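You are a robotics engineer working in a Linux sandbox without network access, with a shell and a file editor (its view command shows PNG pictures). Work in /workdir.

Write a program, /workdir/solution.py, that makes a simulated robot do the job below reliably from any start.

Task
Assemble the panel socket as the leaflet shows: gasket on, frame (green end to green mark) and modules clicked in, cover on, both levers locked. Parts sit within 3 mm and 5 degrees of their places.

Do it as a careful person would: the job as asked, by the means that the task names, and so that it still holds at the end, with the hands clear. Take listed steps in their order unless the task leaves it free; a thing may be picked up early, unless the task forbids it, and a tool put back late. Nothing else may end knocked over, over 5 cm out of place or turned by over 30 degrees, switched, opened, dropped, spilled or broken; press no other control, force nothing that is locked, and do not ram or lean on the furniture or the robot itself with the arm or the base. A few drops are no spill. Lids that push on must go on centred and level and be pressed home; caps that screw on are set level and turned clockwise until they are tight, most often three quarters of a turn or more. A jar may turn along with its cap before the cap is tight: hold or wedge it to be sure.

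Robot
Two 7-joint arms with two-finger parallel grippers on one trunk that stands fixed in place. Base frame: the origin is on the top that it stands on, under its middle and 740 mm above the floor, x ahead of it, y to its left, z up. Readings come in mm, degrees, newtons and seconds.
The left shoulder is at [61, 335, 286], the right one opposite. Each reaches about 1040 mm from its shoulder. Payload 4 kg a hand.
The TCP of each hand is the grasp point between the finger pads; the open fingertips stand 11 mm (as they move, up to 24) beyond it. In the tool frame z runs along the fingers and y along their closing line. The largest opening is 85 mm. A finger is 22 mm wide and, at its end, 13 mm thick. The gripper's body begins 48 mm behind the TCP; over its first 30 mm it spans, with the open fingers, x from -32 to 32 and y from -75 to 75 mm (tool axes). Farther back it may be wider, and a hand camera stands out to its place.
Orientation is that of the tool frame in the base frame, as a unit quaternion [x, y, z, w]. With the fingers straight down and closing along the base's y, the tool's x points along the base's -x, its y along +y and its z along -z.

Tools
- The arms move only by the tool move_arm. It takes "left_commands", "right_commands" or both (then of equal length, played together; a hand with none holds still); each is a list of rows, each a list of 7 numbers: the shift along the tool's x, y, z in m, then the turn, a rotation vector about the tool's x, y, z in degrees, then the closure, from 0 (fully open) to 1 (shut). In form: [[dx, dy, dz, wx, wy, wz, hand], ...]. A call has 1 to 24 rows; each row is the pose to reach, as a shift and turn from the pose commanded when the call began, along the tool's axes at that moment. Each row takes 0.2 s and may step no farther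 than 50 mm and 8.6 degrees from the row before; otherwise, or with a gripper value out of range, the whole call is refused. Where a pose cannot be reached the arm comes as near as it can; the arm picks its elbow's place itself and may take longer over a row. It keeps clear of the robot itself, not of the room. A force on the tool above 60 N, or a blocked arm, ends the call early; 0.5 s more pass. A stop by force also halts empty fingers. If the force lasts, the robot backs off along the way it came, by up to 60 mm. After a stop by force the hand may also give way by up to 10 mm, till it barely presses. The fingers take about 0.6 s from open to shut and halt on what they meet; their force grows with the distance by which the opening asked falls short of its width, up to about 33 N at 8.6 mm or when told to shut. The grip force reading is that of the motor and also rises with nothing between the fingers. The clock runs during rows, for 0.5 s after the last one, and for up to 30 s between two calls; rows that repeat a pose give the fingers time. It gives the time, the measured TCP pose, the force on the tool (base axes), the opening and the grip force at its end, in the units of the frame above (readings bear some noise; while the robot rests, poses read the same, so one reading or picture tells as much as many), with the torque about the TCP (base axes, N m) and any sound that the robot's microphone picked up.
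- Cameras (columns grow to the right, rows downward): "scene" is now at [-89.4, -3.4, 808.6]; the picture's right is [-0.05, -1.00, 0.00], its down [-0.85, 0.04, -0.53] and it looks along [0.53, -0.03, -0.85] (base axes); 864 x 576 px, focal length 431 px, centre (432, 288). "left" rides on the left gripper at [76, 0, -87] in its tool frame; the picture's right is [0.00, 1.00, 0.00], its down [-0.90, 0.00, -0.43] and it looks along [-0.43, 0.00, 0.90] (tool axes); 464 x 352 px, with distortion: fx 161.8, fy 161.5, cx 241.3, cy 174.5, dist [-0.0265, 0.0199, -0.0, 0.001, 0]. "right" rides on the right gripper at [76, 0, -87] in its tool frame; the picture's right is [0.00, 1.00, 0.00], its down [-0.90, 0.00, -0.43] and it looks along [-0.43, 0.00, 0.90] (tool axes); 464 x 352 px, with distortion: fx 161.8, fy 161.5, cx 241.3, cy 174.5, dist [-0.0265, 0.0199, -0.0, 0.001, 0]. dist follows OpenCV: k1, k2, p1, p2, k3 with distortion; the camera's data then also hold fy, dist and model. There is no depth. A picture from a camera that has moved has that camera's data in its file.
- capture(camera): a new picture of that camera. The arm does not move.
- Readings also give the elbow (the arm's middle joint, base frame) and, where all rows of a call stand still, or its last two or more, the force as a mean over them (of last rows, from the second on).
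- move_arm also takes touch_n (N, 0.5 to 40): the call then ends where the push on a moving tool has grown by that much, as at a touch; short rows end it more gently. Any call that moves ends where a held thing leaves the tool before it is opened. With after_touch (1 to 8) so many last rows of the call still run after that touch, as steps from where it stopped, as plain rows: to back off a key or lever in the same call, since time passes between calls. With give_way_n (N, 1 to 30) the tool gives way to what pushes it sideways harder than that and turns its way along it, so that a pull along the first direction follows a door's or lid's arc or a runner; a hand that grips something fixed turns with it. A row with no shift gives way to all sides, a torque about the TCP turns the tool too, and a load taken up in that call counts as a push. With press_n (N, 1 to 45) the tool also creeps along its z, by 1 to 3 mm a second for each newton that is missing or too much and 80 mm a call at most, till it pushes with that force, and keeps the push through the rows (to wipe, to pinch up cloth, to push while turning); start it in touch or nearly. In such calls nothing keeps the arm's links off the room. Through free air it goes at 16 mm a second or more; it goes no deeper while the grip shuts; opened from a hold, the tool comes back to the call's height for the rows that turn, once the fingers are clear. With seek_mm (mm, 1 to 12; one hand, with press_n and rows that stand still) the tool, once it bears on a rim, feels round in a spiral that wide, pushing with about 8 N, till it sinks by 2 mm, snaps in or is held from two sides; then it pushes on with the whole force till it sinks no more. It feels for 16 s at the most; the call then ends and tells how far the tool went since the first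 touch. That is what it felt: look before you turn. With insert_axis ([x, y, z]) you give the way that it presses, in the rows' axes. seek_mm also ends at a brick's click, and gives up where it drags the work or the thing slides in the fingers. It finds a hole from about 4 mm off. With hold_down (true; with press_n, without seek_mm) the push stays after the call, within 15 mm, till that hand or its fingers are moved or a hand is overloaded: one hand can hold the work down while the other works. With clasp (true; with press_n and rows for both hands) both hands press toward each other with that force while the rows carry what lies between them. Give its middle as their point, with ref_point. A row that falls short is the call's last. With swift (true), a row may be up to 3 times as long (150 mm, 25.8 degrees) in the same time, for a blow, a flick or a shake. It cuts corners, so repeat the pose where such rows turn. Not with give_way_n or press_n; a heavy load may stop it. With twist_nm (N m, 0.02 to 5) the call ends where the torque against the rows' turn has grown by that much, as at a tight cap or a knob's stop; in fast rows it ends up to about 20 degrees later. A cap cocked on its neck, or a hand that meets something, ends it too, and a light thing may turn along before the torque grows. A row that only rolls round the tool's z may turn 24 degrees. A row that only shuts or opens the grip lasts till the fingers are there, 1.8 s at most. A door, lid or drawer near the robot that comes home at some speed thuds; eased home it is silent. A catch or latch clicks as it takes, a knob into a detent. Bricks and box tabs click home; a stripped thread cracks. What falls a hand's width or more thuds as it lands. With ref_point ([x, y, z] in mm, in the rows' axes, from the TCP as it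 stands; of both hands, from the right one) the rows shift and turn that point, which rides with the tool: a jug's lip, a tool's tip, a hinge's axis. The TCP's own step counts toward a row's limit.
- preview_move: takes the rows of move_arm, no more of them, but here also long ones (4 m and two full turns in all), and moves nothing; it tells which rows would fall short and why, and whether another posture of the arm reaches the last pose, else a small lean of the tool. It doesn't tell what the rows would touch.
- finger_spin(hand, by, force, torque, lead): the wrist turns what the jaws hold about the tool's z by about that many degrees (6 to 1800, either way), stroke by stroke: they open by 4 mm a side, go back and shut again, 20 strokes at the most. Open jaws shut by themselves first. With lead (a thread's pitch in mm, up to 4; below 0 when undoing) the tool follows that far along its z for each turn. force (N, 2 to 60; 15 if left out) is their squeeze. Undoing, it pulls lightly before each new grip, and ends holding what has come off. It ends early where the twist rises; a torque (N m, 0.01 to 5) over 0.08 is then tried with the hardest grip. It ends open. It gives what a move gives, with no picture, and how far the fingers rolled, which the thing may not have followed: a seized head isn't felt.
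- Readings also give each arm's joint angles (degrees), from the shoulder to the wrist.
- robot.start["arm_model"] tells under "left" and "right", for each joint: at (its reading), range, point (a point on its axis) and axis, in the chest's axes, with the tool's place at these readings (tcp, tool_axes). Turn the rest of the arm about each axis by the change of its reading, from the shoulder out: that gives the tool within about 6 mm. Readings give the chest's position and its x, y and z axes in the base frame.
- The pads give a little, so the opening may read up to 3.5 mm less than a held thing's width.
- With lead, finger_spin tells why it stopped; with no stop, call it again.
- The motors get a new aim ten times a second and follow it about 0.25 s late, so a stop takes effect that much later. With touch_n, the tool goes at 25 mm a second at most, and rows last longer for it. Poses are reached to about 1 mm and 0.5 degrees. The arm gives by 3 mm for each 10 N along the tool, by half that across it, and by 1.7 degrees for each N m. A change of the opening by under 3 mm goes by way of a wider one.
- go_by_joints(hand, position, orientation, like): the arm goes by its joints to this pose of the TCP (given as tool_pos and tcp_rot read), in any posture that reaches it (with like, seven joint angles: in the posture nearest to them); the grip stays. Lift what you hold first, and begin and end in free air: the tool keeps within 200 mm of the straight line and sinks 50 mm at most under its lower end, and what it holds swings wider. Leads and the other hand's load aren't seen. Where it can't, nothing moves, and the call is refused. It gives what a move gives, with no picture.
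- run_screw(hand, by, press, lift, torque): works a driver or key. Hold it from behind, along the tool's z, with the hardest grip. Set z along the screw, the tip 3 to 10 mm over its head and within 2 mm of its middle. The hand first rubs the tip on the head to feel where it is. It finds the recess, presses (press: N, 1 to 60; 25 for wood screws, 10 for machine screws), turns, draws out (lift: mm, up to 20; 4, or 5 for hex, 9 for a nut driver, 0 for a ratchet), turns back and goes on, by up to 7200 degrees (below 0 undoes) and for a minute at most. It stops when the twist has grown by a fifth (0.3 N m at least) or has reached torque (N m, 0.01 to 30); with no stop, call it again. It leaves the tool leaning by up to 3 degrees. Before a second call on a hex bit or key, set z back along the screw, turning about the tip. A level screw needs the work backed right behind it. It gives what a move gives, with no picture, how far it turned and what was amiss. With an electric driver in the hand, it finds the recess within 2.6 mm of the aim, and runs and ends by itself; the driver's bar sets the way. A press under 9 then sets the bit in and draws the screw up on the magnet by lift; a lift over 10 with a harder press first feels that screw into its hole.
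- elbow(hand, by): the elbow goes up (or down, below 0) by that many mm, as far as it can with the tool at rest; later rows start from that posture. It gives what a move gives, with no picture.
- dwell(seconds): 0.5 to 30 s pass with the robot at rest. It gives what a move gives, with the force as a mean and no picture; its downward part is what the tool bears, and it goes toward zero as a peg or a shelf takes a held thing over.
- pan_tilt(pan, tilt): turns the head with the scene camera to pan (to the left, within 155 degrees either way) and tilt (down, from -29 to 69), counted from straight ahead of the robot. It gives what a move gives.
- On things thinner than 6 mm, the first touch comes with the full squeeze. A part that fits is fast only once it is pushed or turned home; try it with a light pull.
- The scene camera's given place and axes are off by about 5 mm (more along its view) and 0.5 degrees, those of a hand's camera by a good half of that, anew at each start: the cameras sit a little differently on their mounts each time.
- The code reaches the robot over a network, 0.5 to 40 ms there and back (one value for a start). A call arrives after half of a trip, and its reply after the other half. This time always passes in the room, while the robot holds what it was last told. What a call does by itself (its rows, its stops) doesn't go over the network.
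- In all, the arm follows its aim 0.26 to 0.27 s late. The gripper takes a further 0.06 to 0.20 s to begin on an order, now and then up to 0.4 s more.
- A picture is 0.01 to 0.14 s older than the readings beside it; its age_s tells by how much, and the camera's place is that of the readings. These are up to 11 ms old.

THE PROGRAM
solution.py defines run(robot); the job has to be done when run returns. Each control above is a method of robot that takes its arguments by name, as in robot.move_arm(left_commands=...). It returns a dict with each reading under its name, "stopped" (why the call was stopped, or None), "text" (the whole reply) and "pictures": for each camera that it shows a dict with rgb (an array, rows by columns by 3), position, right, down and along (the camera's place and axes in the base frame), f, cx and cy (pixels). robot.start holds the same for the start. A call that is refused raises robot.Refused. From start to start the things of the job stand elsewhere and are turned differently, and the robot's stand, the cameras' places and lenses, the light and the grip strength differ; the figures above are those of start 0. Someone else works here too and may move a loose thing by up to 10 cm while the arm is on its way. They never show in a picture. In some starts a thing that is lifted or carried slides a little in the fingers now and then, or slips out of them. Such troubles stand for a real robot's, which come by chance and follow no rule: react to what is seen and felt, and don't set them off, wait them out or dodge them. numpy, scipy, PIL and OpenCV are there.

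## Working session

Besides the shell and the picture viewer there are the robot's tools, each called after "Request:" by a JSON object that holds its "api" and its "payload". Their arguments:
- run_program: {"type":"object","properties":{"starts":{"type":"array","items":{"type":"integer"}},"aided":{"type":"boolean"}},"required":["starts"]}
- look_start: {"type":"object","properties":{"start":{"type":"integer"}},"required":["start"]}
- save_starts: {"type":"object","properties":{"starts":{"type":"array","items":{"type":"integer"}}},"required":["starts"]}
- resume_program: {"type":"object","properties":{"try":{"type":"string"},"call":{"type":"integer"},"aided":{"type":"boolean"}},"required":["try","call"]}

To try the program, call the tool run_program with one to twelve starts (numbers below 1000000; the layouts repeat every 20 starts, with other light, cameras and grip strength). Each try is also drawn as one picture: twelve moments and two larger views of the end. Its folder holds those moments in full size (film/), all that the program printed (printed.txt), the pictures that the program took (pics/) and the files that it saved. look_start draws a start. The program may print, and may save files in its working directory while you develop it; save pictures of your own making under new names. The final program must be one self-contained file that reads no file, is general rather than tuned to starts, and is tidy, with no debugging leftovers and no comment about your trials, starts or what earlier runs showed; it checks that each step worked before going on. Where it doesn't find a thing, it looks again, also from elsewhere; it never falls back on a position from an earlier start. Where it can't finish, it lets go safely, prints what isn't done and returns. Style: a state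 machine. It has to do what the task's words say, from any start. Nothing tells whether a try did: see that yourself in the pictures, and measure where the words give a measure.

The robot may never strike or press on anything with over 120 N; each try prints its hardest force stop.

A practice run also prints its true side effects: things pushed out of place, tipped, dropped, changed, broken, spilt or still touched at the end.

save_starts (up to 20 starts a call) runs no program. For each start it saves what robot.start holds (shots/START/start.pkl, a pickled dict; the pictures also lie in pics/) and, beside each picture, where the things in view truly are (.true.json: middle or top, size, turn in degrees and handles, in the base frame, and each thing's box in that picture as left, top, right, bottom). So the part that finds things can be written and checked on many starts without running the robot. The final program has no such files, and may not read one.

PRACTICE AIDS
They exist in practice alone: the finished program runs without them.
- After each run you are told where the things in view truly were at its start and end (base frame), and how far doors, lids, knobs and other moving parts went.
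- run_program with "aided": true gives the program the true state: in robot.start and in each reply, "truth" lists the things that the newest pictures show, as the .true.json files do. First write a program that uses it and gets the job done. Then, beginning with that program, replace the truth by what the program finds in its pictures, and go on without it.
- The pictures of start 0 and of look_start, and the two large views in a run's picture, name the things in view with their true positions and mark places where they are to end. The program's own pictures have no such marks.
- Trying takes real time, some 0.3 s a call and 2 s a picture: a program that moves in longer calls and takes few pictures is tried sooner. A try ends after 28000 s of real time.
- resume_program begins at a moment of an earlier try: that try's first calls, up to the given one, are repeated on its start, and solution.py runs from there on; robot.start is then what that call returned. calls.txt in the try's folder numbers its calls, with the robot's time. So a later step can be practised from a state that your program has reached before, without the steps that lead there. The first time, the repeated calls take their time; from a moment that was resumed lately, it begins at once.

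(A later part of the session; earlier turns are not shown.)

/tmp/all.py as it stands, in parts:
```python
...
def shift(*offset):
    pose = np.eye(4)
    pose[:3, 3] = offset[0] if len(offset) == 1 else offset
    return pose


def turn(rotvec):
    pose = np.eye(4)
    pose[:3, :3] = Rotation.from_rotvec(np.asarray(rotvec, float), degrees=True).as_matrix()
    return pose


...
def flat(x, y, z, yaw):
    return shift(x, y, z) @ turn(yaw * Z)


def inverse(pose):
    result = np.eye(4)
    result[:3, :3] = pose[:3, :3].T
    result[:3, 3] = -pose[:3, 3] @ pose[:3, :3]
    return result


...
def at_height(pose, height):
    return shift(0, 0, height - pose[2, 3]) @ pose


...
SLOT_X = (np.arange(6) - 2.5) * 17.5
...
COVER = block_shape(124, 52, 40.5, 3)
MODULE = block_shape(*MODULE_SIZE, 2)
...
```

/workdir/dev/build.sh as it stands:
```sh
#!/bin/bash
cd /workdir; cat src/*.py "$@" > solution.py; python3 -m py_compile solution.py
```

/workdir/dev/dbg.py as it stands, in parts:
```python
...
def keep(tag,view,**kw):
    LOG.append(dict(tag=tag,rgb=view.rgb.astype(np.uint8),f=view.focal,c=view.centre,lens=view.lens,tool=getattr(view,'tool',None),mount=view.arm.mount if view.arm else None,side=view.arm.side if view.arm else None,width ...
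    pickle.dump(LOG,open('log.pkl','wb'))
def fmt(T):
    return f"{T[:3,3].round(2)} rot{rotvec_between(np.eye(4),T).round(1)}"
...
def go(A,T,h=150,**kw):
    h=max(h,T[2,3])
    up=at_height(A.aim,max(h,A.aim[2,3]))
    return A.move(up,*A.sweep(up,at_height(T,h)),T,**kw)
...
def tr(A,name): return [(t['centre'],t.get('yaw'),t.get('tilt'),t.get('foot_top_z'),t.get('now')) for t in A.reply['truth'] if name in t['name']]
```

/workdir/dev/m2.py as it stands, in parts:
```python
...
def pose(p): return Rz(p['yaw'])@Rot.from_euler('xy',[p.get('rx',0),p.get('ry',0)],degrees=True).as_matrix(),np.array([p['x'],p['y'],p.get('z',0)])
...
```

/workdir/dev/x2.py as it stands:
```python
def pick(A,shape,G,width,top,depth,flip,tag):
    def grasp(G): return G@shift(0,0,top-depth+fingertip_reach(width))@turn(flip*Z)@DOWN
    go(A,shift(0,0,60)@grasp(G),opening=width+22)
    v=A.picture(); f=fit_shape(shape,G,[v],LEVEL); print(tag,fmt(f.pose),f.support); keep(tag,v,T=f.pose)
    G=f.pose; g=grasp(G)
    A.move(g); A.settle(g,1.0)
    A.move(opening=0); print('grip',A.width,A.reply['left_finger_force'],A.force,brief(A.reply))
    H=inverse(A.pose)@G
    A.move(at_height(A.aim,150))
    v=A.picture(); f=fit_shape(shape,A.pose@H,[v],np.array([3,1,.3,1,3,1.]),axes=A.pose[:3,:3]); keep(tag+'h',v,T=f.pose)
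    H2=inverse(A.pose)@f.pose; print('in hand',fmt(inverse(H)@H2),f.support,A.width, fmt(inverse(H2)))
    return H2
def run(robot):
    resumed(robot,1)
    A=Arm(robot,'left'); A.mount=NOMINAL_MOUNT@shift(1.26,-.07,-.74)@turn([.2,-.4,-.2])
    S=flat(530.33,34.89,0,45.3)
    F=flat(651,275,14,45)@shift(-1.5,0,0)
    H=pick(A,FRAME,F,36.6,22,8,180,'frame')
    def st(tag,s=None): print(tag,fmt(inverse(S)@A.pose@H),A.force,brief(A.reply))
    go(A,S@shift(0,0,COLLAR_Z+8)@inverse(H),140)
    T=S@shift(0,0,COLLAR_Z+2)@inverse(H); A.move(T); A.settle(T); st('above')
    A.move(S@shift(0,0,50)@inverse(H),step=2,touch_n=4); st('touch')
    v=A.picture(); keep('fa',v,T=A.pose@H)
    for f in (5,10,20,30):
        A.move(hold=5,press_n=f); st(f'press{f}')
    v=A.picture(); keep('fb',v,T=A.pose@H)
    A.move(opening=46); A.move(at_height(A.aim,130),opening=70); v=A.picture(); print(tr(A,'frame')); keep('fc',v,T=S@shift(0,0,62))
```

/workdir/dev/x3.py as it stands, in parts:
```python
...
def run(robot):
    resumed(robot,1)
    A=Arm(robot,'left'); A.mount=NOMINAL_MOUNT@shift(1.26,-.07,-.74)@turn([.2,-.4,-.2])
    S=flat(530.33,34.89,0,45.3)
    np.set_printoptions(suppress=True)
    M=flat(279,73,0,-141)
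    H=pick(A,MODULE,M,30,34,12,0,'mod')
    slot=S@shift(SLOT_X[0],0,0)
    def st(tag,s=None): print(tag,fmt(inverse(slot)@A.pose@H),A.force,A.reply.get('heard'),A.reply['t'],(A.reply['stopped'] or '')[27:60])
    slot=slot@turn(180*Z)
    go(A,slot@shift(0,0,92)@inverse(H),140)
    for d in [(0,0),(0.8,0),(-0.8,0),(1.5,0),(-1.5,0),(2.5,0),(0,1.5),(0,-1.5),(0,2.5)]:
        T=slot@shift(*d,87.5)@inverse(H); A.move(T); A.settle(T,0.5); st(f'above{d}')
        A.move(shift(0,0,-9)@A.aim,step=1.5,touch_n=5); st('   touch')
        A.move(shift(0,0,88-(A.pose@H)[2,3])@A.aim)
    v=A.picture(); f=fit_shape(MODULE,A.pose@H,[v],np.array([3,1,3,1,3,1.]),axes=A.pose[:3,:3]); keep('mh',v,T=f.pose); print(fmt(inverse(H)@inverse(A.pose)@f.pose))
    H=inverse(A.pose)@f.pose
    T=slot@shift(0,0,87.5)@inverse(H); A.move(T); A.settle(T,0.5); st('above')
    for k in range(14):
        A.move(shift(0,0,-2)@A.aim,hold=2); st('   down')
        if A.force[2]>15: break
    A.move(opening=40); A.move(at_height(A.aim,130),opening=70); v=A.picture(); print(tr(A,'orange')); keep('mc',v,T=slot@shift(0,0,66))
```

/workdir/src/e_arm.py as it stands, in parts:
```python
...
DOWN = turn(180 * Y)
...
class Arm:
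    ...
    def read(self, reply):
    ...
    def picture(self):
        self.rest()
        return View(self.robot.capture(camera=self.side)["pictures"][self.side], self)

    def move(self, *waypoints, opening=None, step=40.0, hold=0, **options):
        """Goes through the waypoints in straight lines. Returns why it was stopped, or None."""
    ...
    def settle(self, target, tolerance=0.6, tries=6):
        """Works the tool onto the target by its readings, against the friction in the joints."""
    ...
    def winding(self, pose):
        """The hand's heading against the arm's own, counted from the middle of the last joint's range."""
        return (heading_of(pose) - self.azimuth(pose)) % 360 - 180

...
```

```bash
cd /workdir; cut -c1-200 $(ls -d runs/* | tail -1)/printed.txt | head -22
```

```text
mod [279.14  72.81  -0.  ] rot[  -0.    -0.  -139.8] 0.8822684617736312
grip 30.1 31.9 [ 0.13 -0.23 -0.09] {'t': 122.0}
in hand [ 0.33  0.72 -0.01] rot[ 0.1 -0.1  0. ] 0.7335450350258691 30.1 [-0.65 -0.09 45.61] rot[  -0.3 -179.9    0.1]
above(0, 0) [ 0.23  0.13 87.29] rot[0.1 0.  0.1] [-0.7 -0.5 -0.8] None 128.2 
   touch [ 0.16  0.06 84.09] rot[0.1 0.  0.1] [-0.5  0.   1. ] None 130.0 ): the force on the tool changed 
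above(0.8, 0) [ 1.15  0.19 87.69] rot[0.1 0.  0. ] [ 0.1 -0.6 -1. ] None 136.3 
   touch [ 0.98 -0.28 84.09] rot[-0.1 -0.   0. ] [-0.7 -0.1  0.4] None 138.1 ): the force on the tool changed 
above(-0.8, 0) [-1.11  0.06 87.39] rot[0.1 0.  0. ] [-0.6 -0.9  0.3] None 142.5 
   touch [-0.75  0.31 84.89] rot[ 0.1 -0.1  0. ] [-0.5 -0.9  0.7] None 144.2 ): the force on the tool changed 
above(1.5, 0) [ 1.12 -1.13 87.59] rot[-0.1 -0.   0.1] [ 0.5 -0.2 -0.9] None 151.5 
   touch [ 0.59 -0.57 79.19] rot[-0.2  0.   0.1] [-1.   3.2  1.8] None 153.4 
above(-1.5, 0) [-0.71  0.15 87.49] rot[-0.1 -0.   0. ] [-0.2 -0.6 -0.3] None 160.7 
   touch [-1.96  0.2  85.79] rot[ 0.1  0.  -0.4] [-0.5  0.6  0.6] None 162.3 ): the force on the tool changed 
above(2.5, 0) [ 2.78  0.25 87.19] rot[0.1 0.  0.1] [-0.2 -0.7 -0.5] None 163.8 
   touch [ 2.78  0.54 86.19] rot[0.1 0.  0.1] [0.  0.2 1. ] None 165.3 ): the force on the tool changed 
above(0, 1.5) [-0.33  1.26 87.19] rot[0.1 0.  0.1] [-0.1 -0.1 -0.1] None 167.8 
   touch [-0.33  1.83 85.59] rot[0.1 0.  0.1] [-0.8 -0.2  0.6] None 169.2 ): the force on the tool changed 
above(0, -1.5) [-0.52 -1.47 87.79] rot[-0.2  0.2  0.1] [-0.3  0.  -0.1] None 170.9 
   touch [ 0.05 -1.19 84.29] rot[-0.2  0.2 -0.1] [ 0.3 -1.1  1.1] None 172.7 ): the force on the tool changed 
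above(0, 2.5) [-0.22  2.69 87.29] rot[ 0.2 -0.   0.1] [-1.  -0.1  1.1] None 175.2 
   touch [-0.07  3.25 85.69] rot[ 0.2 -0.   0.1] [-0.2  1.3  0.8] None 176.8 ): the force on the tool changed 
[-0.86  0.06 -1.12] rot[ 0.   2.1 -0. ]
```

```bash
cd /workdir; tail -2 runs/010_start1/calls.txt; python3 - <<'E'
s=open('dev/x2.py').read()
s=s.replace("flip,tag):","flip,tag):\n    flip=min((flip,flip+180),key=lambda f:abs(A.winding(G@turn(f*Z)@DOWN)))")
a=s.index("    F=flat(651")
s=s[:a]+'''    np.set_printoptions(suppress=True)
    def st(tag,s=None): print(tag,fmt(inverse(slot)@A.pose@H),A.force,A.reply.get('heard'),A.reply['t'],(A.reply['stopped'] or '')[27:60])
    for k,M,flip in ((2,flat(222,-27,0,8),0),(1,flat(405,162,0,147),90),(3,flat(524,143,0,-31),90),(5,flat(694,89,0,-8),0),(4,flat(179,30,0,155),0)):
        w=15 if flip else 30
        H=pick(A,MODULE,M,w,34,11,flip,'mod')
        slot=min((S@shift(SLOT_X[k],0,0)@turn(a*Z) for a in (0,180)),key=lambda T:abs(A.winding(T@inverse(H))))
        go(A,slot@shift(0,0,92)@inverse(H),160)
        for k in range(4):
            T=slot@shift(0,0,87.8)@inverse(H); A.move(T); A.settle(T,0.7); st('above')
            A.move(shift(0,0,82.5-(A.pose@H)[2,3])@A.aim,step=2,hold=2); st('   in')
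            if (A.pose@H)[2,3]<83.8: break
        A.move(shift(0,0,79.5-(A.pose@H)[2,3])@A.aim,step=2,hold=2); st('   in2')
        A.move(opening=w+8); A.move(shift(0,0,18)@A.aim); A.move(opening=0)
        H=inverse(DOWN@shift(0,0,0))@shift(0,0,-24-34)
        A.move(shift(0,0,-18)@A.aim,step=3,touch_n=16); st('   press')
        A.move(at_height(A.aim,150),opening=60)
    v=A.picture(); print(tr(A,'l module')+tr(A,'r module')+tr(A,'a module')+tr(A,'e module')); keep('mc',v,T=slot@shift(0,0,67))
    H=pick(A,COVER,flat(590,334,14,45),52,40.5,22,180,'cover')
    slot=S@turn(180*Z)
    if abs(A.winding(slot@inverse(H)))>abs(A.winding(S@inverse(H))): slot=S
    go(A,slot@shift(0,0,106)@inverse(H),170)
    T=slot@shift(0,0,88)@inverse(H); A.move(T,step=10); A.settle(T,0.7); st('above')
    for k in range(12):
        A.move(shift(0,0,-2.5)@A.aim,hold=2); st('   down')
        if A.force[2]>12: break
    A.move(opening=66); A.move(at_height(A.aim,160),opening=85); v=A.picture(); print(tr(A,'cover')); keep('cc',v,T=slot@shift(0,0,67))
'''
open('dev/x4.py','w').write(s)
E
dev/build.sh dev/dbg.py dev/x4.py
```

```text
157 200.3 s dwell
158 200.3 s capture
```

Request:
{"api": "resume_program", "payload": {"try": "010_start1", "call": 157, "aided": true}}

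```text
start 1: the program crashed; ended at 254 s after 45 calls; force stops 0; side effects: module is still touched; picture: runs/011_start1/film.png
truly, at the start (base frame, mm): gasket middle [711.0, 214.0, 17.0], turned 45.0 degrees; socket cover middle [590.0, 334.0, 35.0], turned 45.0 degrees; module frame middle [651.0, 275.0, 25.0], turned 45.0 degrees; orange power module middle [279.0, 73.0, 17.0], turned -141.0 degrees; white signal module middle [524.0, 143.0, 17.0], turned -31.0 degrees; blue air module middle [222.0, -27.0, 17.0], turned 8.0 degrees; white signal module middle [405.0, 162.0, 17.0], turned 147.0 degrees; purple data module middle [179.0, 30.0, 17.0], turned 155.0 degrees; yellow brake module middle [694.0, 89.0, 17.0], turned -8.0 degrees; leaflet middle [335.0, 354.0, 133.0], turned 51.0 degrees; left locking lever middle [478.0, -17.0, 52.0], turned to 45.0 degrees (shut 0.0, open 45.0); module stand middle [343.0, -110.0, 6.0], turned 45.0 degrees; right locking lever middle [582.0, 87.0, 52.0], turned to 45.0 degrees (shut 0.0, open 45.0); ribbed parts board middle [650.0, 274.0, 7.0], turned 45.0 degrees
truly, at the end (base frame, mm): gasket middle [530.0, 36.0, 65.0], turned 45.0 degrees; socket cover middle [590.0, 334.0, 35.0], turned 45.0 degrees; module frame middle [531.0, 36.0, 75.0], turned 45.0 degrees; orange power module middle [499.0, 4.0, 84.0], turned -135.0 degrees; white signal module middle [524.0, 143.0, 17.0], turned -31.0 degrees; blue air module middle [524.0, 29.0, 88.0], turned 46.0 degrees; white signal module middle [512.0, 15.0, 104.0], turned 46.0 degrees; purple data module middle [179.0, 30.0, 17.0], turned 155.0 degrees; yellow brake module middle [694.0, 89.0, 17.0], turned -8.0 degrees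; left locking lever middle [478.0, -17.0, 52.0], turned to 45.0 degrees (shut 0.0, open 45.0); right locking lever middle [582.0, 87.0, 52.0], turned to 45.0 degrees (shut 0.0, open 45.0); module stand middle [343.0, -110.0, 6.0], turned 45.0 degrees; ribbed parts board middle [650.0, 274.0, 7.0], turned 45.0 degrees; leaflet middle [335.0, 354.0, 133.0], turned 51.0 degrees
truly, parts that move: left locking lever turns from 0 (shut) to 45 (open) degrees: 45 at the start, 45 to 45 on the way, 45 at the end; right locking lever turns from 0 (shut) to 45 (open) degrees: 45 at the start, 45 to 45 on the way, 45 at the end
[ 0.   -0.33 83.99] rot[-0.1  0.3  0.3] [-2.56  0.28  3.74] None 215.4 
above [ 0.09 -0.09 87.89] rot[-0.1  0.2  0.3] [-0.7 -1.6 -0.5] None 217.1 
   in [ 0.02 -0.3  84.19] rot[-0.1  0.2  0.3] [-1.27  0.89  3.5 ] None 218.7 
above [ 0.09 -0.23 88.09] rot[-0.1  0.2  0.3] [-0.7 -0.9 -0.1] None 220.5 
   in [ 0.02 -0.3  84.19] rot[-0.1  0.2  0.3] [-1.    0.6   2.68] None 222.1 
above [ 0.09 -0.09 87.69] rot[-0.1  0.2  0.3] [-0.2  0.1 -1.1] None 223.8 
   in [-0.12 -0.58 84.19] rot[-0.1  0.2  0.3] [-1.82  1.31  3.58] None 225.4 
   in2 [-0.58  0.11 78.79] rot[0.2 0.1 0.3] [-2.45  2.35  3.27] None 227.0 
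   press [ 0.15 -0.86 71.11] rot[   1.9   -0.  -179.8] [-3.3  1.2  6.1] None 232.4 
mod [405.78 162.72  -0.  ] rot[  0.    0.  148.3] 0.7136476195258546
grip 14.7 31.4 [0.46 0.21 0.3 ] {'t': 240.5}
in hand [-0.2   0.89 -0.02] rot[-0.1  0.1 -0.1] 0.8637452832143445 14.7 [ 0.21 -0.57 47.82] rot[ 127.4 -127.    -0.1]
above [-0.06  0.19 88.69] rot[-0.1  0.3  0.3] [ 0.1 -0.6 -0.2] None 248.3 
   in [-0.42 -0.3  84.79] rot[-0.1  0.3  0.3] [-1.18  0.55  3.24] None 250.1 
Traceback (most recent call last):
  File "solution.py", line 564, in run
    T=slot@shift(0,0,87.8)@inverse(H); A.move(T); A.settle(T,0.7); st('above')
                                                  ~~~~~~~~^^^^^^^
  File "solution.py", line 475, in settle
    self.move(shift(gain * error) @ nudge @ self.aim, hold=1)
    ~~~~~~~~~^^^^^^^^^^^^^^^^^^^^^^^^^^^^^^^^^^^^^^^^^^^^^^^^
  File "solution.py", line 451, in move
    count = int(max(distance(start, end) / step, angle_between(start, end) / 8.0)) + 1
                                                 ~~~~~~~~~~~~~^^^^^^^^^^^^
  File "solution.py", line 51, in angle_between
    return float(np.linalg.norm(rotvec_between(start, end)))
                                ~~~~~~~~~~~~~~^^^^^^^^^^^^
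  File "solution.py", line 47, in rotvec_between
    return Rotation.from_matrix(end[:3, :3] @ start[:3, :3].T).as_rotvec(degrees=True)
           ~~~~~~~~~~~~~~~~~~~~^^^^^^^^^^^^^^^^^^^^^^^^^^^^^^^
  File "scipy/spatial/transform/_rotation.pyx", line 1143, in scipy.spatial.transform._rotation.Rotation.from_matrix
ValueError: Non-positive determinant (left-handed or null coordinate frame) in rotation matrix 0: [[0. 0. 0.]
 [0. 0. 0.]
 [0. 0. 0.]].
```

```bash
cd /workdir; cut -c1-160 $(ls -d runs/* | tail -1)/printed.txt | head -32
```

```text
mod [221.47 -27.29  -0.  ] rot[-0.   0.   8.9] 0.8566386247128673
grip 29.7 32.5 [-0.02 -0.14  0.23] {'t': 207.1}
in hand [-0.13 -0.48 -0.02] rot[-0.1  1.2 -0.1] 0.6579692907693572 29.7 [-1.35  0.14 47.3 ] rot[-180.    -0.1   -2.2]
above [-0.4   0.13 87.09] rot[-0.1  0.2  0.3] [-0.7 -0.5 -0.8] None 213.8 
   in [ 0.   -0.33 83.99] rot[-0.1  0.3  0.3] [-2.56  0.28  3.74] None 215.4 
above [ 0.09 -0.09 87.89] rot[-0.1  0.2  0.3] [-0.7 -1.6 -0.5] None 217.1 
   in [ 0.02 -0.3  84.19] rot[-0.1  0.2  0.3] [-1.27  0.89  3.5 ] None 218.7 
above [ 0.09 -0.23 88.09] rot[-0.1  0.2  0.3] [-0.7 -0.9 -0.1] None 220.5 
   in [ 0.02 -0.3  84.19] rot[-0.1  0.2  0.3] [-1.    0.6   2.68] None 222.1 
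above [ 0.09 -0.09 87.69] rot[-0.1  0.2  0.3] [-0.2  0.1 -1.1] None 223.8 
   in [-0.12 -0.58 84.19] rot[-0.1  0.2  0.3] [-1.82  1.31  3.58] None 225.4 
   in2 [-0.58  0.11 78.79] rot[0.2 0.1 0.3] [-2.45  2.35  3.27] None 227.0 
   press [ 0.15 -0.86 71.11] rot[   1.9   -0.  -179.8] [-3.3  1.2  6.1] None 232.4 
mod [405.78 162.72  -0.  ] rot[  0.    0.  148.3] 0.7136476195258546
grip 14.7 31.4 [0.46 0.21 0.3 ] {'t': 240.5}
in hand [-0.2   0.89 -0.02] rot[-0.1  0.1 -0.1] 0.8637452832143445 14.7 [ 0.21 -0.57 47.82] rot[ 127.4 -127.    -0.1]
above [-0.06  0.19 88.69] rot[-0.1  0.3  0.3] [ 0.1 -0.6 -0.2] None 248.3 
   in [-0.42 -0.3  84.79] rot[-0.1  0.3  0.3] [-1.18  0.55  3.24] None 250.1 
Traceback (most recent call last):
  File "solution.py", line 564, in run
    T=slot@shift(0,0,87.8)@inverse(H); A.move(T); A.settle(T,0.7); st('above')
                                                  ~~~~~~~~^^^^^^^
  File "solution.py", line 475, in settle
    self.move(shift(gain * error) @ nudge @ self.aim, hold=1)
    ~~~~~~~~~^^^^^^^^^^^^^^^^^^^^^^^^^^^^^^^^^^^^^^^^^^^^^^^^
  File "solution.py", line 451, in move
    count = int(max(distance(start, end) / step, angle_between(start, end) / 8.0)) + 1
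                                                 ~~~~~~~~~~~~~^^^^^^^^^^^^
```

```bash
cd /workdir; ls; ls src dev runs; wc -l src/*.py dev/*.py; cat src/a_geometry.py src/b_shapes.py
```

```text
__pycache__
dev
pics
runs
shots
solution.py
src
start0
dev:
ba.py
build.sh
dbg.py
e1.py
e2.py
e3.py
e4.py
lib0.py
m2.py
meas.py
ov.py
ov0.png
ov1.png
ov2.png
ov3.png
ov4.png
sheet.py
show.py
v.png
v2.png
v3.png
x1.py
x2.py
x3.py
x4.py

runs:
002_start1
003_start0
004_start0
005_start0
006_start0
007_start1
008_start1
009_start1
010_start1
011_start1

src:
a_geometry.py
b_shapes.py
c_vision.py
e_arm.py
  119 src/a_geometry.py
  121 src/b_shapes.py
  164 src/c_vision.py
  106 src/e_arm.py
   99 dev/ba.py
   28 dev/dbg.py
   15 dev/e1.py
   33 dev/e2.py
   57 dev/e3.py
   24 dev/e4.py
   40 dev/lib0.py
   27 dev/m2.py
   30 dev/meas.py
   19 dev/ov.py
   12 dev/sheet.py
   28 dev/show.py
   34 dev/x1.py
   27 dev/x2.py
   34 dev/x3.py
   43 dev/x4.py
 1060 total
import itertools
from dataclasses import dataclass

import cv2
import numpy as np
from scipy.spatial.transform import Rotation

# ======================================================================== geometry
# Poses are 4x4 matrices; lengths are in mm and angles in degrees.

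X, Y, Z = np.eye(3)


def shift(*offset):
    pose = np.eye(4)
    pose[:3, 3] = offset[0] if len(offset) == 1 else offset
    return pose


def turn(rotvec):
    pose = np.eye(4)
    pose[:3, :3] = Rotation.from_rotvec(np.asarray(rotvec, float), degrees=True).as_matrix()
    return pose


def turn_about(point, rotvec):
    return shift(point) @ turn(rotvec) @ shift(-np.asarray(point, float))


def flat(x, y, z, yaw):
    return shift(x, y, z) @ turn(yaw * Z)


def inverse(pose):
    result = np.eye(4)
    result[:3, :3] = pose[:3, :3].T
    result[:3, 3] = -pose[:3, 3] @ pose[:3, :3]
    return result


def apply(pose, points):
    return np.asarray(points, float) @ pose[:3, :3].T + pose[:3, 3]


def rotvec_between(start, end):
    """The turn from one pose to another, about the base's axes."""
    return Rotation.from_matrix(end[:3, :3] @ start[:3, :3].T).as_rotvec(degrees=True)


def angle_between(start, end):
    return float(np.linalg.norm(rotvec_between(start, end)))


def distance(start, end):
    return float(np.linalg.norm(end[:3, 3] - start[:3, 3]))


def blend(start, end, share):
    pose = turn(share * rotvec_between(start, end)) @ start
    pose[:3, 3] = (1 - share) * start[:3, 3] + share * end[:3, 3]
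    return pose


def at_height(pose, height):
    return shift(0, 0, height - pose[2, 3]) @ pose


def yaw_of(pose):
    return float(np.degrees(np.arctan2(pose[1, 0], pose[0, 0])))


def tilt_of(pose):
    return float(np.degrees(np.arccos(np.clip(pose[2, 2], -1, 1))))


def unit(vector):
    return vector / (np.linalg.norm(vector, axis=-1, keepdims=True) + 1e-9)


def box(x, y, z):
    """A box as its low and high corner; a single number stands for a span centred on zero."""
    spans = [(-span / 2, span / 2) if np.isscalar(span) else sorted(span) for span in (x, y, z)]
    return np.array(spans, float).T


def corners(solid):
    return np.array(list(itertools.product(*solid.T)))


def surface_points(solid, spacing):
    axes = [np.linspace(low, high, int(np.ceil((high - low) / spacing)) + 1) for low, high in solid.T]
    grid = np.array(list(itertools.product(*axes)))
    return grid[((grid == solid[0]) | (grid == solid[1])).any(axis=1)]


@dataclass
class Body:
    """Boxes that stand at a common pose."""
    solids: np.ndarray
    pose: np.ndarray

    def gap_to(self, points):
        """The distance of each point from the body; below zero inside it."""
        local = apply(inverse(self.pose), points)[:, None]
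        beyond = np.maximum(self.solids[:, 0] - local, local - self.solids[:, 1])
        gaps = np.linalg.norm(np.maximum(beyond, 0), axis=2) + np.minimum(beyond.max(axis=2), 0)
        return gaps.min(axis=1)

    def hides(self, points, eye, margin):
        """Which points the body, grown by the margin, hides from the eye."""
        back = inverse(self.pose)
        local = apply(back, points)[:, None]
        ray = apply(back, eye) - local
        ray[np.abs(ray) < 1e-6] = 1e-6
        low = (self.solids[:, 0] - margin - local) / ray
        high = (self.solids[:, 1] + margin - local) / ray
        enter, leave = np.minimum(low, high).max(axis=2), np.maximum(low, high).min(axis=2)
        return ((enter < leave) & (leave > 0) & (enter < 1)).any(axis=1)


# ======================================================================== shapes
# Each shape has its origin under its middle, with z up.

class Shape:
    """What a thing looks like: solid boxes, and points on the edges that show in a picture."""

    def __init__(self, solids, spacing):
        self.solids = np.array(solids)
        self.spacing = spacing
        self.middle = (self.solids[:, 0].min(axis=0) + self.solids[:, 1].max(axis=0)) / 2
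        self.point, self.along, self.inward = (np.zeros((0, 3)) for _ in range(3))
        self.faces = np.zeros((0, 2, 3))
        self.contrast = np.zeros(0)
        self.outline_only = np.zeros(0, bool)

    def add_edge(self, start, end, faces, inward, contrast=0, outline_only=False):
        """contrast is 1 where the inward side is the brighter one, -1 where it is darker, else 0."""
        start, end = np.array(start, float), np.array(end, float)
        count = max(1, round(np.linalg.norm(end - start) / self.spacing) - 1)
        shares = np.arange(1, count + 1)[:, None] / (count + 1)
        self.point = np.vstack([self.point, start + shares * (end - start)])
        self.along = np.vstack([self.along, [unit(end - start)] * count])
        self.inward = np.vstack([self.inward, [inward] * count])
        self.faces = np.vstack([self.faces, [faces] * count])
        self.contrast = np.append(self.contrast, [contrast] * count)
        self.outline_only = np.append(self.outline_only, [outline_only] * count)

    def add_box(self, solid, hollow=False, **style):
        """The edges of a box, or the two rims of an upright opening."""
        for axis, (a, b) in itertools.product(range(3), itertools.product((0, 1), repeat=2)):
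            if hollow and axis == 2:
                continue
            i, j = [k for k in range(3) if k != axis]
            ends = solid.copy()
            ends[:, i], ends[:, j] = solid[a, i], solid[b, j]
            faces = np.array([np.eye(3)[i] * (2 * a - 1) * (-1 if hollow else 1), np.eye(3)[j] * (2 * b - 1)])
            self.add_edge(*ends, faces, -faces.sum(axis=0), **style)
        return self

    def add_rectangle(self, x, y, z, contrast=0, pose=np.eye(4)):
        """A mark on a face, or the mouth of a pocket."""
        (x0, y0, _), (x1, y1, _) = box(x, y, 0)
        ring = apply(pose, [(x0, y0, z), (x1, y0, z), (x1, y1, z), (x0, y1, z)])
        for start, end in zip(ring, np.roll(ring, -1, axis=0)):
            up = pose[:3, 2]
            self.add_edge(start, end, [up, up], np.cross(up, unit(end - start)), contrast)
        return self


SLOT_X = (np.arange(6) - 2.5) * 17.5
MARK_Y, MARK_Z = -45.8, 12.8
SHOULDER_Z, COLLAR_Z = 62.0, 75.0
PIVOT_X, PIVOT_Z = 40.0, 52.0
LEVER_BAR = np.array([42.6, 0.0, -3.0])
LEVER_SWING = 45.0
MODULE_SIZE = np.array([15.0, 30.0, 34.0])
FRAME_HEIGHT = 22.0


def socket_shape():
    solids = [box(150, 120, (0, 11)), box(134, 62, (0, 36)), box(124, 52, (0, SHOULDER_Z))]
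    for end in (-1, 1):
        solids += [box((end * 55.2, end * 58), 44, (0, COLLAR_Z - 2)),
                   box(116, (end * 18.8, end * 22), (0, COLLAR_Z - 2)),
                   box((end * 77, end * 89), 60, (43, 55))]
        for side in (-1, 1):
            solids += [box((end * 33, end * 89), (side * 26, side * 30.5), (43, 62)),
                       box((end * 58, end * 78), (side * 26, side * 33), (55, 79))]
    shape = Shape(solids, 2.5)
    shape.add_rectangle(149.1, 119.2, 10.7, contrast=-1)
    shape.add_rectangle(109.8, 37.0, 73.2, contrast=-1)
    for x in SLOT_X:
        shape.add_rectangle((x - 7.2, x + 7.2), (MARK_Y - 7.1, MARK_Y + 7.1), MARK_Z, contrast=1)
    return shape


def gasket_shape():
    solids = [box((end * 58.4, end * 62), 52, (0, 5)) for end in (-1, 1)]
    solids += [box(124, (side * 22.4, side * 26), (0, 5)) for side in (-1, 1)]
    shape = Shape(solids, 3)
    shape.add_box(box(124, 52, (0, 5)), contrast=-1, outline_only=True)
    return shape.add_box(box(116.8, 44.8, (0, 5)), hollow=True, contrast=-1, outline_only=True)


def frame_shape():
    body = box(108.6, 36.6, (0, FRAME_HEIGHT))
    shape = Shape([body], 3).add_box(body, outline_only=True)
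    for x in SLOT_X:
        shape.add_rectangle((x - 7.7, x + 7.7), 31, FRAME_HEIGHT - 0.3, contrast=-1)
    return shape


def block_shape(x, y, z, spacing):
    solid = box(x, y, (0, z))
    return Shape([solid], spacing).add_box(solid)


SOCKET = socket_shape()
GASKET = gasket_shape()
FRAME = frame_shape()
COVER = block_shape(124, 52, 40.5, 3)
MODULE = block_shape(*MODULE_SIZE, 2)


def fingertip_reach(width):
    """How far the fingertips stand beyond the TCP at this opening."""
    return float(np.sqrt(57.5 ** 2 - (width / 2 - 5.7) ** 2) - 33.2)


def gripper_solids(width):
    """The hand in the tool frame; the two fingertips come first."""
    tip, pad = fingertip_reach(width), width / 2
    layers = [(22, 0, 13, tip - 38, tip), (27, 5, 21, tip - 45, tip - 24), (30, 2, 32, tip - 60, tip - 39)]
    solids = [box(x, (side * (pad + inner), side * (pad + outer)), (back, front))
              for x, inner, outer, back, front in layers for side in (-1, 1)]
    solids += [box(40, (side * max(pad - 12, 0), side * (pad + 32)), (-90, tip - 50)) for side in (-1, 1)]
    solids += [box(40, 136, (-90, -50)), box(76, 90, (-140, -64)),
               box((38, 98), 36, (-125, -70)), box((0, 88), 100, (-180, -130)), box(90, 90, (-350, -140))]
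    return np.array(solids)
```

```bash
cd /workdir; cat src/c_vision.py src/e_arm.py
```

```text
# ======================================================================== pictures

NOMINAL_MOUNT = shift(76.3, 0, -86.4) @ turn(-25.54 * Y) @ turn(90 * Z)


class View:
    """A picture with its camera. A hand camera's pose follows from the tool's pose and its mount."""

    def __init__(self, picture, arm=None):
        self.rgb = picture["rgb"].astype(np.float32)
        self.focal = np.array([picture["f"], picture.get("fy", picture["f"])])
        self.centre = np.array([picture["cx"], picture["cy"]])
        self.lens = picture.get("dist", np.zeros(5))
        self.arm = arm
        if arm:
            self.tool = arm.pose
            self.hand = Body(gripper_solids(arm.width)[:10], self.tool)
        else:
            self.hand = None
            self.placed = shift(picture["position"])
            axes = np.column_stack([picture["right"], picture["down"], picture["along"]])
            self.placed[:3, :3] = Rotation.from_matrix(axes).as_matrix()

    @property
    def camera(self):
        return self.tool @ self.arm.mount if self.arm else self.placed

    def project(self, points):
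        """Pixel coordinates (column, row); what lies outside the lens's field lands far off the picture."""
        local = apply(inverse(self.camera), points)
        depth = np.maximum(local[..., 2], 1.0)
        x, y = np.clip(local[..., 0] / depth, -3, 3), np.clip(local[..., 1] / depth, -3, 3)
        k1, k2, p1, p2, k3 = self.lens
        r2 = np.minimum(x * x + y * y, 4.0)
        scale = np.where(local[..., 2] > 1, 1 + r2 * (k1 + r2 * (k2 + r2 * k3)), 1e3)
        bent = np.stack([x * scale + 2 * p1 * x * y + p2 * (r2 + 2 * x * x),
                         y * scale + p1 * (r2 + 2 * y * y) + 2 * p2 * x * y], axis=-1)
        return bent * self.focal + self.centre - 0.5

    def inside(self, pixels, border=3):
        limit = np.array(self.rgb.shape[1::-1]) - 1 - border
        return ((pixels > border) & (pixels < limit)).all(axis=-1)

    def shows(self, points, others):
        """Which points lie in the picture with neither the hand nor another thing in front."""
        eye = self.camera[:3, 3]
        shown = self.inside(self.project(points))
        for body in [*others, *([self.hand] if self.hand else [])]:
            shown &= ~body.hides(points, eye, 0.8)
        return shown

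    def edges_of(self, shape, pose, others):
        """The edge points that show: their indices, places, pixels and inward normals in the picture."""
        eye = self.camera[:3, 3]
        facing = np.einsum("nfk,nk->nf", shape.faces, unit(apply(inverse(pose), eye) - shape.point))
        outline = (facing.max(axis=1) > 0.03) & (facing.min(axis=1) < 0.03)
        crease = (facing.min(axis=1) > 0.12) & ~shape.outline_only
        index = np.flatnonzero(outline | crease)
        points = apply(pose, shape.point[index])
        keep = self.shows(points, others) & ~Body(shape.solids, pose).hides(points, eye, -0.6)
        index, points = index[keep], points[keep]
        pixels = self.project(points)
        run = self.project(points + shape.along[index] @ pose[:3, :3].T) - pixels
        normals = unit(run[:, ::-1] * [1, -1])
        inward = self.project(points + shape.inward[index] @ pose[:3, :3].T) - pixels
        normals *= np.where((inward * normals).sum(axis=1) < 0, -1, 1)[:, None]
        return index, points, pixels, normals

    def find_edges(self, pixels, normals, contrast, reach):
        """For each pixel, the offset along its normal of the likeliest edge nearby, and that edge's strength."""
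        steps = np.arange(-reach - 1, reach + 1.01, 0.25)
        lines = pixels[:, None] + steps[:, None] * normals[:, None]
        sideways = normals[:, None, ::-1] * [1, -1]
        profile = np.mean([sample(self.rgb, lines + k * sideways) for k in (-1, 0, 1)], axis=0)
        change = profile[:, 6:] - profile[:, :-6]
        steps = steps[3:-3]
        slope = np.linalg.norm(change, axis=2)
        peak = (slope[:, 1:-1] >= slope[:, :-2]) & (slope[:, 1:-1] > slope[:, 2:])
        peak &= change[:, 1:-1].sum(axis=2) * contrast[:, None] >= 0
        strength = np.where(peak, slope[:, 1:-1], 0)
        best = np.argmax(np.sqrt(strength) * np.exp(-(steps[1:-1] / reach) ** 2), axis=1)
        rows = np.arange(len(best))
        before, top, after = (slope[rows, best + k] for k in range(3))
        between = np.clip(0.5 * (before - after) / (before - 2 * top + after - 1e-6), -1, 1)
        return steps[best + 1] + 0.25 * between, strength[rows, best]

    def slopes(self, points, normals):
        """How many pixels each point moves along its normal for a millimetre along each base axis."""
        pixels = self.project(points)
        return np.column_stack([((self.project(points + 0.1 * axis) - pixels) * normals).sum(axis=1) * 10
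                                for axis in (X, Y, Z)])


def sample(image, pixels):
    """Bilinear values of an image at a 2D array of pixel coordinates."""
    return cv2.remap(image, pixels.astype(np.float32), None, cv2.INTER_LINEAR, borderMode=cv2.BORDER_REPLICATE)


# ======================================================================== fitting shapes to pictures

FREE = np.array([20, 20, 20, 20, 20, 20.0])
LEVEL = np.array([20, 20, 0.05, 0.02, 0.02, 20])
MOUNT_SPREAD = np.array([3, 3, 3, 0.4, 0.4, 0.4])


@dataclass
class Fit:
    pose: np.ndarray
    support: float
    shown: int


def fit_shape(shape, pose, views, spread=FREE, others=(), reaches=(4, 3, 2, 2, 1.5), prior=None, axes=np.eye(3),
              calibrate=None):
    """Moves the shape till its edges lie on those in the pictures.

    spread is how far (mm, degrees, in the given axes) it is expected to be from the prior pose. With
    calibrate, that arm's camera mount is fitted as well. support is the share of edge points that were met.
    """
    prior = pose if prior is None else prior
    stiffness = np.zeros((12, 12))
    stiffness[:3, :3] = stiffness[3:6, 3:6] = axes.T
    stiffness[:6] /= spread[:, None]
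    stiffness[6:, 6:] = np.diag(1 / MOUNT_SPREAD)
    support, shown = 0.0, 0
    for reach in reaches:
        middle = apply(pose, shape.middle)
        rows, offsets, strengths = [], [], []
        for view in views:
            index, points, pixels, normals = view.edges_of(shape, pose, others)
            if len(index) == 0:
                continue
            offset, strength = view.find_edges(pixels, normals, shape.contrast[index], reach)
            slopes = view.slopes(points, normals)
            row = np.zeros((len(index), 12))
            row[:, :3], row[:, 3:6] = slopes, np.radians(np.cross(points - middle, slopes))
            if calibrate and view.arm is calibrate:
                camera = view.camera
                row[:, 6:9] = -slopes @ camera[:3, :3]
                row[:, 9:] = -np.radians(np.cross(points - camera[:3, 3], slopes)) @ camera[:3, :3]
            rows.append(row)
            offsets.append(offset)
            strengths.append(strength)
        if not rows:
            return Fit(pose, 0.0, 0)
        rows, offsets = np.vstack(rows), np.concatenate(offsets)
        trust = np.clip((np.concatenate(strengths) - 4) / 12, 0, 1)
        drift = np.zeros(12)
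        drift[:6] = [*(middle - apply(prior, shape.middle)), *rotvec_between(prior, pose)]
        if calibrate:
            moved = inverse(NOMINAL_MOUNT) @ calibrate.mount
            drift[6:] = [*moved[:3, 3], *rotvec_between(np.eye(4), moved)]
        step = np.zeros(12)
        for scale in (reach / 2, reach / 3, reach / 4, reach / 4):
            weights = 0.5 * trust / (1 + ((offsets - rows @ step) / scale) ** 2)
            step = np.linalg.solve(rows.T @ (weights[:, None] * rows) + stiffness.T @ stiffness,
                                   rows.T @ (weights * offsets) - stiffness.T @ stiffness @ drift)
        pose = shift(step[:3]) @ turn_about(middle, step[3:6]) @ pose
        if calibrate:
            calibrate.mount = calibrate.mount @ shift(step[6:9]) @ turn(step[9:])
        support, shown = float(np.mean(trust * np.exp(-((offsets - rows @ step) / 0.9) ** 2))), len(offsets)
    return Fit(pose, support, shown)


# ======================================================================== arms

FULL_OPENING = 85.0
DOWN = turn(180 * Y)
WRIST_TO_TCP = 310.0


def heading_of(tool):
    """The yaw of a hand that points more or less down; at zero its camera is on the robot's side."""
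    r = (tool @ DOWN)[:3, :3]
    return float(np.degrees(np.arctan2(r[1, 0] - r[0, 1], r[0, 0] + r[1, 1])))


class Arm:
    """One arm: its readings, the pose it was last told to take, and its camera's mount."""

    def __init__(self, robot, side):
        self.robot, self.side = robot, side
        self.mount = NOMINAL_MOUNT
        self.shoulder = np.add(robot.start["arm_model"][side]["point"][1], robot.start["chest position"])
        self.read(robot.start)
        self.aim = self.pose
        self.opening = min(self.width, FULL_OPENING)

    def read(self, reply):
        self.reply = reply
        self.pose = shift(reply[self.side + "_tool_pos"])
        self.pose[:3, :3] = Rotation.from_quat(reply[self.side + "_tcp_rot"]).as_matrix()
        self.width = reply[self.side + "_width"]
        self.force = np.array(reply.get(self.side + "_mean force", reply[self.side + "_force"]))
        self.joints = np.array(reply[self.side + "_joint angles"])
        return reply

    def rest(self):
        return self.read(self.robot.dwell(seconds=0.5))

    def picture(self):
        self.rest()
        return View(self.robot.capture(camera=self.side)["pictures"][self.side], self)

    def move(self, *waypoints, opening=None, step=40.0, hold=0, **options):
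        """Goes through the waypoints in straight lines. Returns why it was stopped, or None."""
        self.opening = self.opening if opening is None else opening
        poses, start = [], self.aim
        for end in waypoints or [self.aim]:
            count = int(max(distance(start, end) / step, angle_between(start, end) / 8.0)) + 1
            poses += [blend(start, end, k / count) for k in range(1, count + 1)]
            start = end
        poses += [start] * hold
        closure = float(np.clip(1 - self.opening / FULL_OPENING, 0, 1))
        for first in range(0, len(poses), 24):
            steps = [inverse(self.aim) @ pose for pose in poses[first:first + 24]]
            rows = [[*map(float, step[:3, 3] / 1000), *map(float, rotvec_between(np.eye(4), step)), closure]
                    for step in steps]
            reply = self.read(self.robot.move_arm(**{self.side + "_commands": rows}, **options))
            self.aim = self.aim @ steps[-1]
            if reply["stopped"] or "press_n" in options or distance(self.aim, self.pose) > 10:
                self.aim = self.pose
                return reply["stopped"]
        return None

    def settle(self, target, tolerance=0.6, tries=6):
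        """Works the tool onto the target by its readings, against the friction in the joints."""
        for attempt in range(tries):
            error = target[:3, 3] - self.pose[:3, 3]
            if np.linalg.norm(error * [1, 1, 0.5]) < tolerance and angle_between(self.pose, target) < 0.5:
                return
            gain = 0.9 if attempt == 0 else 0.6
            nudge = turn_about(self.aim[:3, 3], 0.6 * rotvec_between(self.pose, target))
            self.move(shift(gain * error) @ nudge @ self.aim, hold=1)


    def azimuth(self, pose):
        dx, dy, _ = apply(pose, -WRIST_TO_TCP * Z) - self.shoulder
        return float(np.degrees(np.arctan2(dy, dx)))

    def winding(self, pose):
        """The hand's heading against the arm's own, counted from the middle of the last joint's range."""
        return (heading_of(pose) - self.azimuth(pose)) % 360 - 180

    def sweep(self, start, end):
        """Poses from start to end, turning the hand the way that the last joint allows."""
        headings = np.array([heading_of(start), heading_of(end)])
        wanted = self.winding(end) - self.winding(start) + self.azimuth(end) - self.azimuth(start)
        headings[1] += 360 * round((wanted - headings[1] + headings[0]) / 360)
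        first, last = (turn_about(pose[:3, 3], -heading * Z) @ pose for pose, heading in zip((start, end), headings))
        count = int(max(distance(start, end) / 39, (abs(headings[1] - headings[0]) + angle_between(first, last)) / 7.9)) + 1
        poses = []
        for share in np.arange(1, count + 1) / count:
            pose = blend(first, last, share)
            poses.append(turn_about(pose[:3, 3], np.interp(share, [0, 1], headings) * Z) @ pose)
        return poses

    def unfold(self):
        """Brings the arm into its plain posture, elbow up, at a high place out of the way."""
        sign = 1 if self.side == "left" else -1
        self.move(at_height(self.aim, 400), opening=FULL_OPENING)
        azimuth = sign * 65.0
        target = flat(*self.shoulder[:2], 400, azimuth) @ shift(400, 0, 0) @ turn(sign * 90 * Z) @ DOWN
        self.read(self.robot.go_by_joints(
            hand=self.side, position=target[:3, 3].tolist(),
            orientation=Rotation.from_matrix(target[:3, :3]).as_quat().tolist(),
            like=[-65.0, 10.0, 0.0, 80.0, 0.0, 90.0, 90.0]))
        self.aim = target
```

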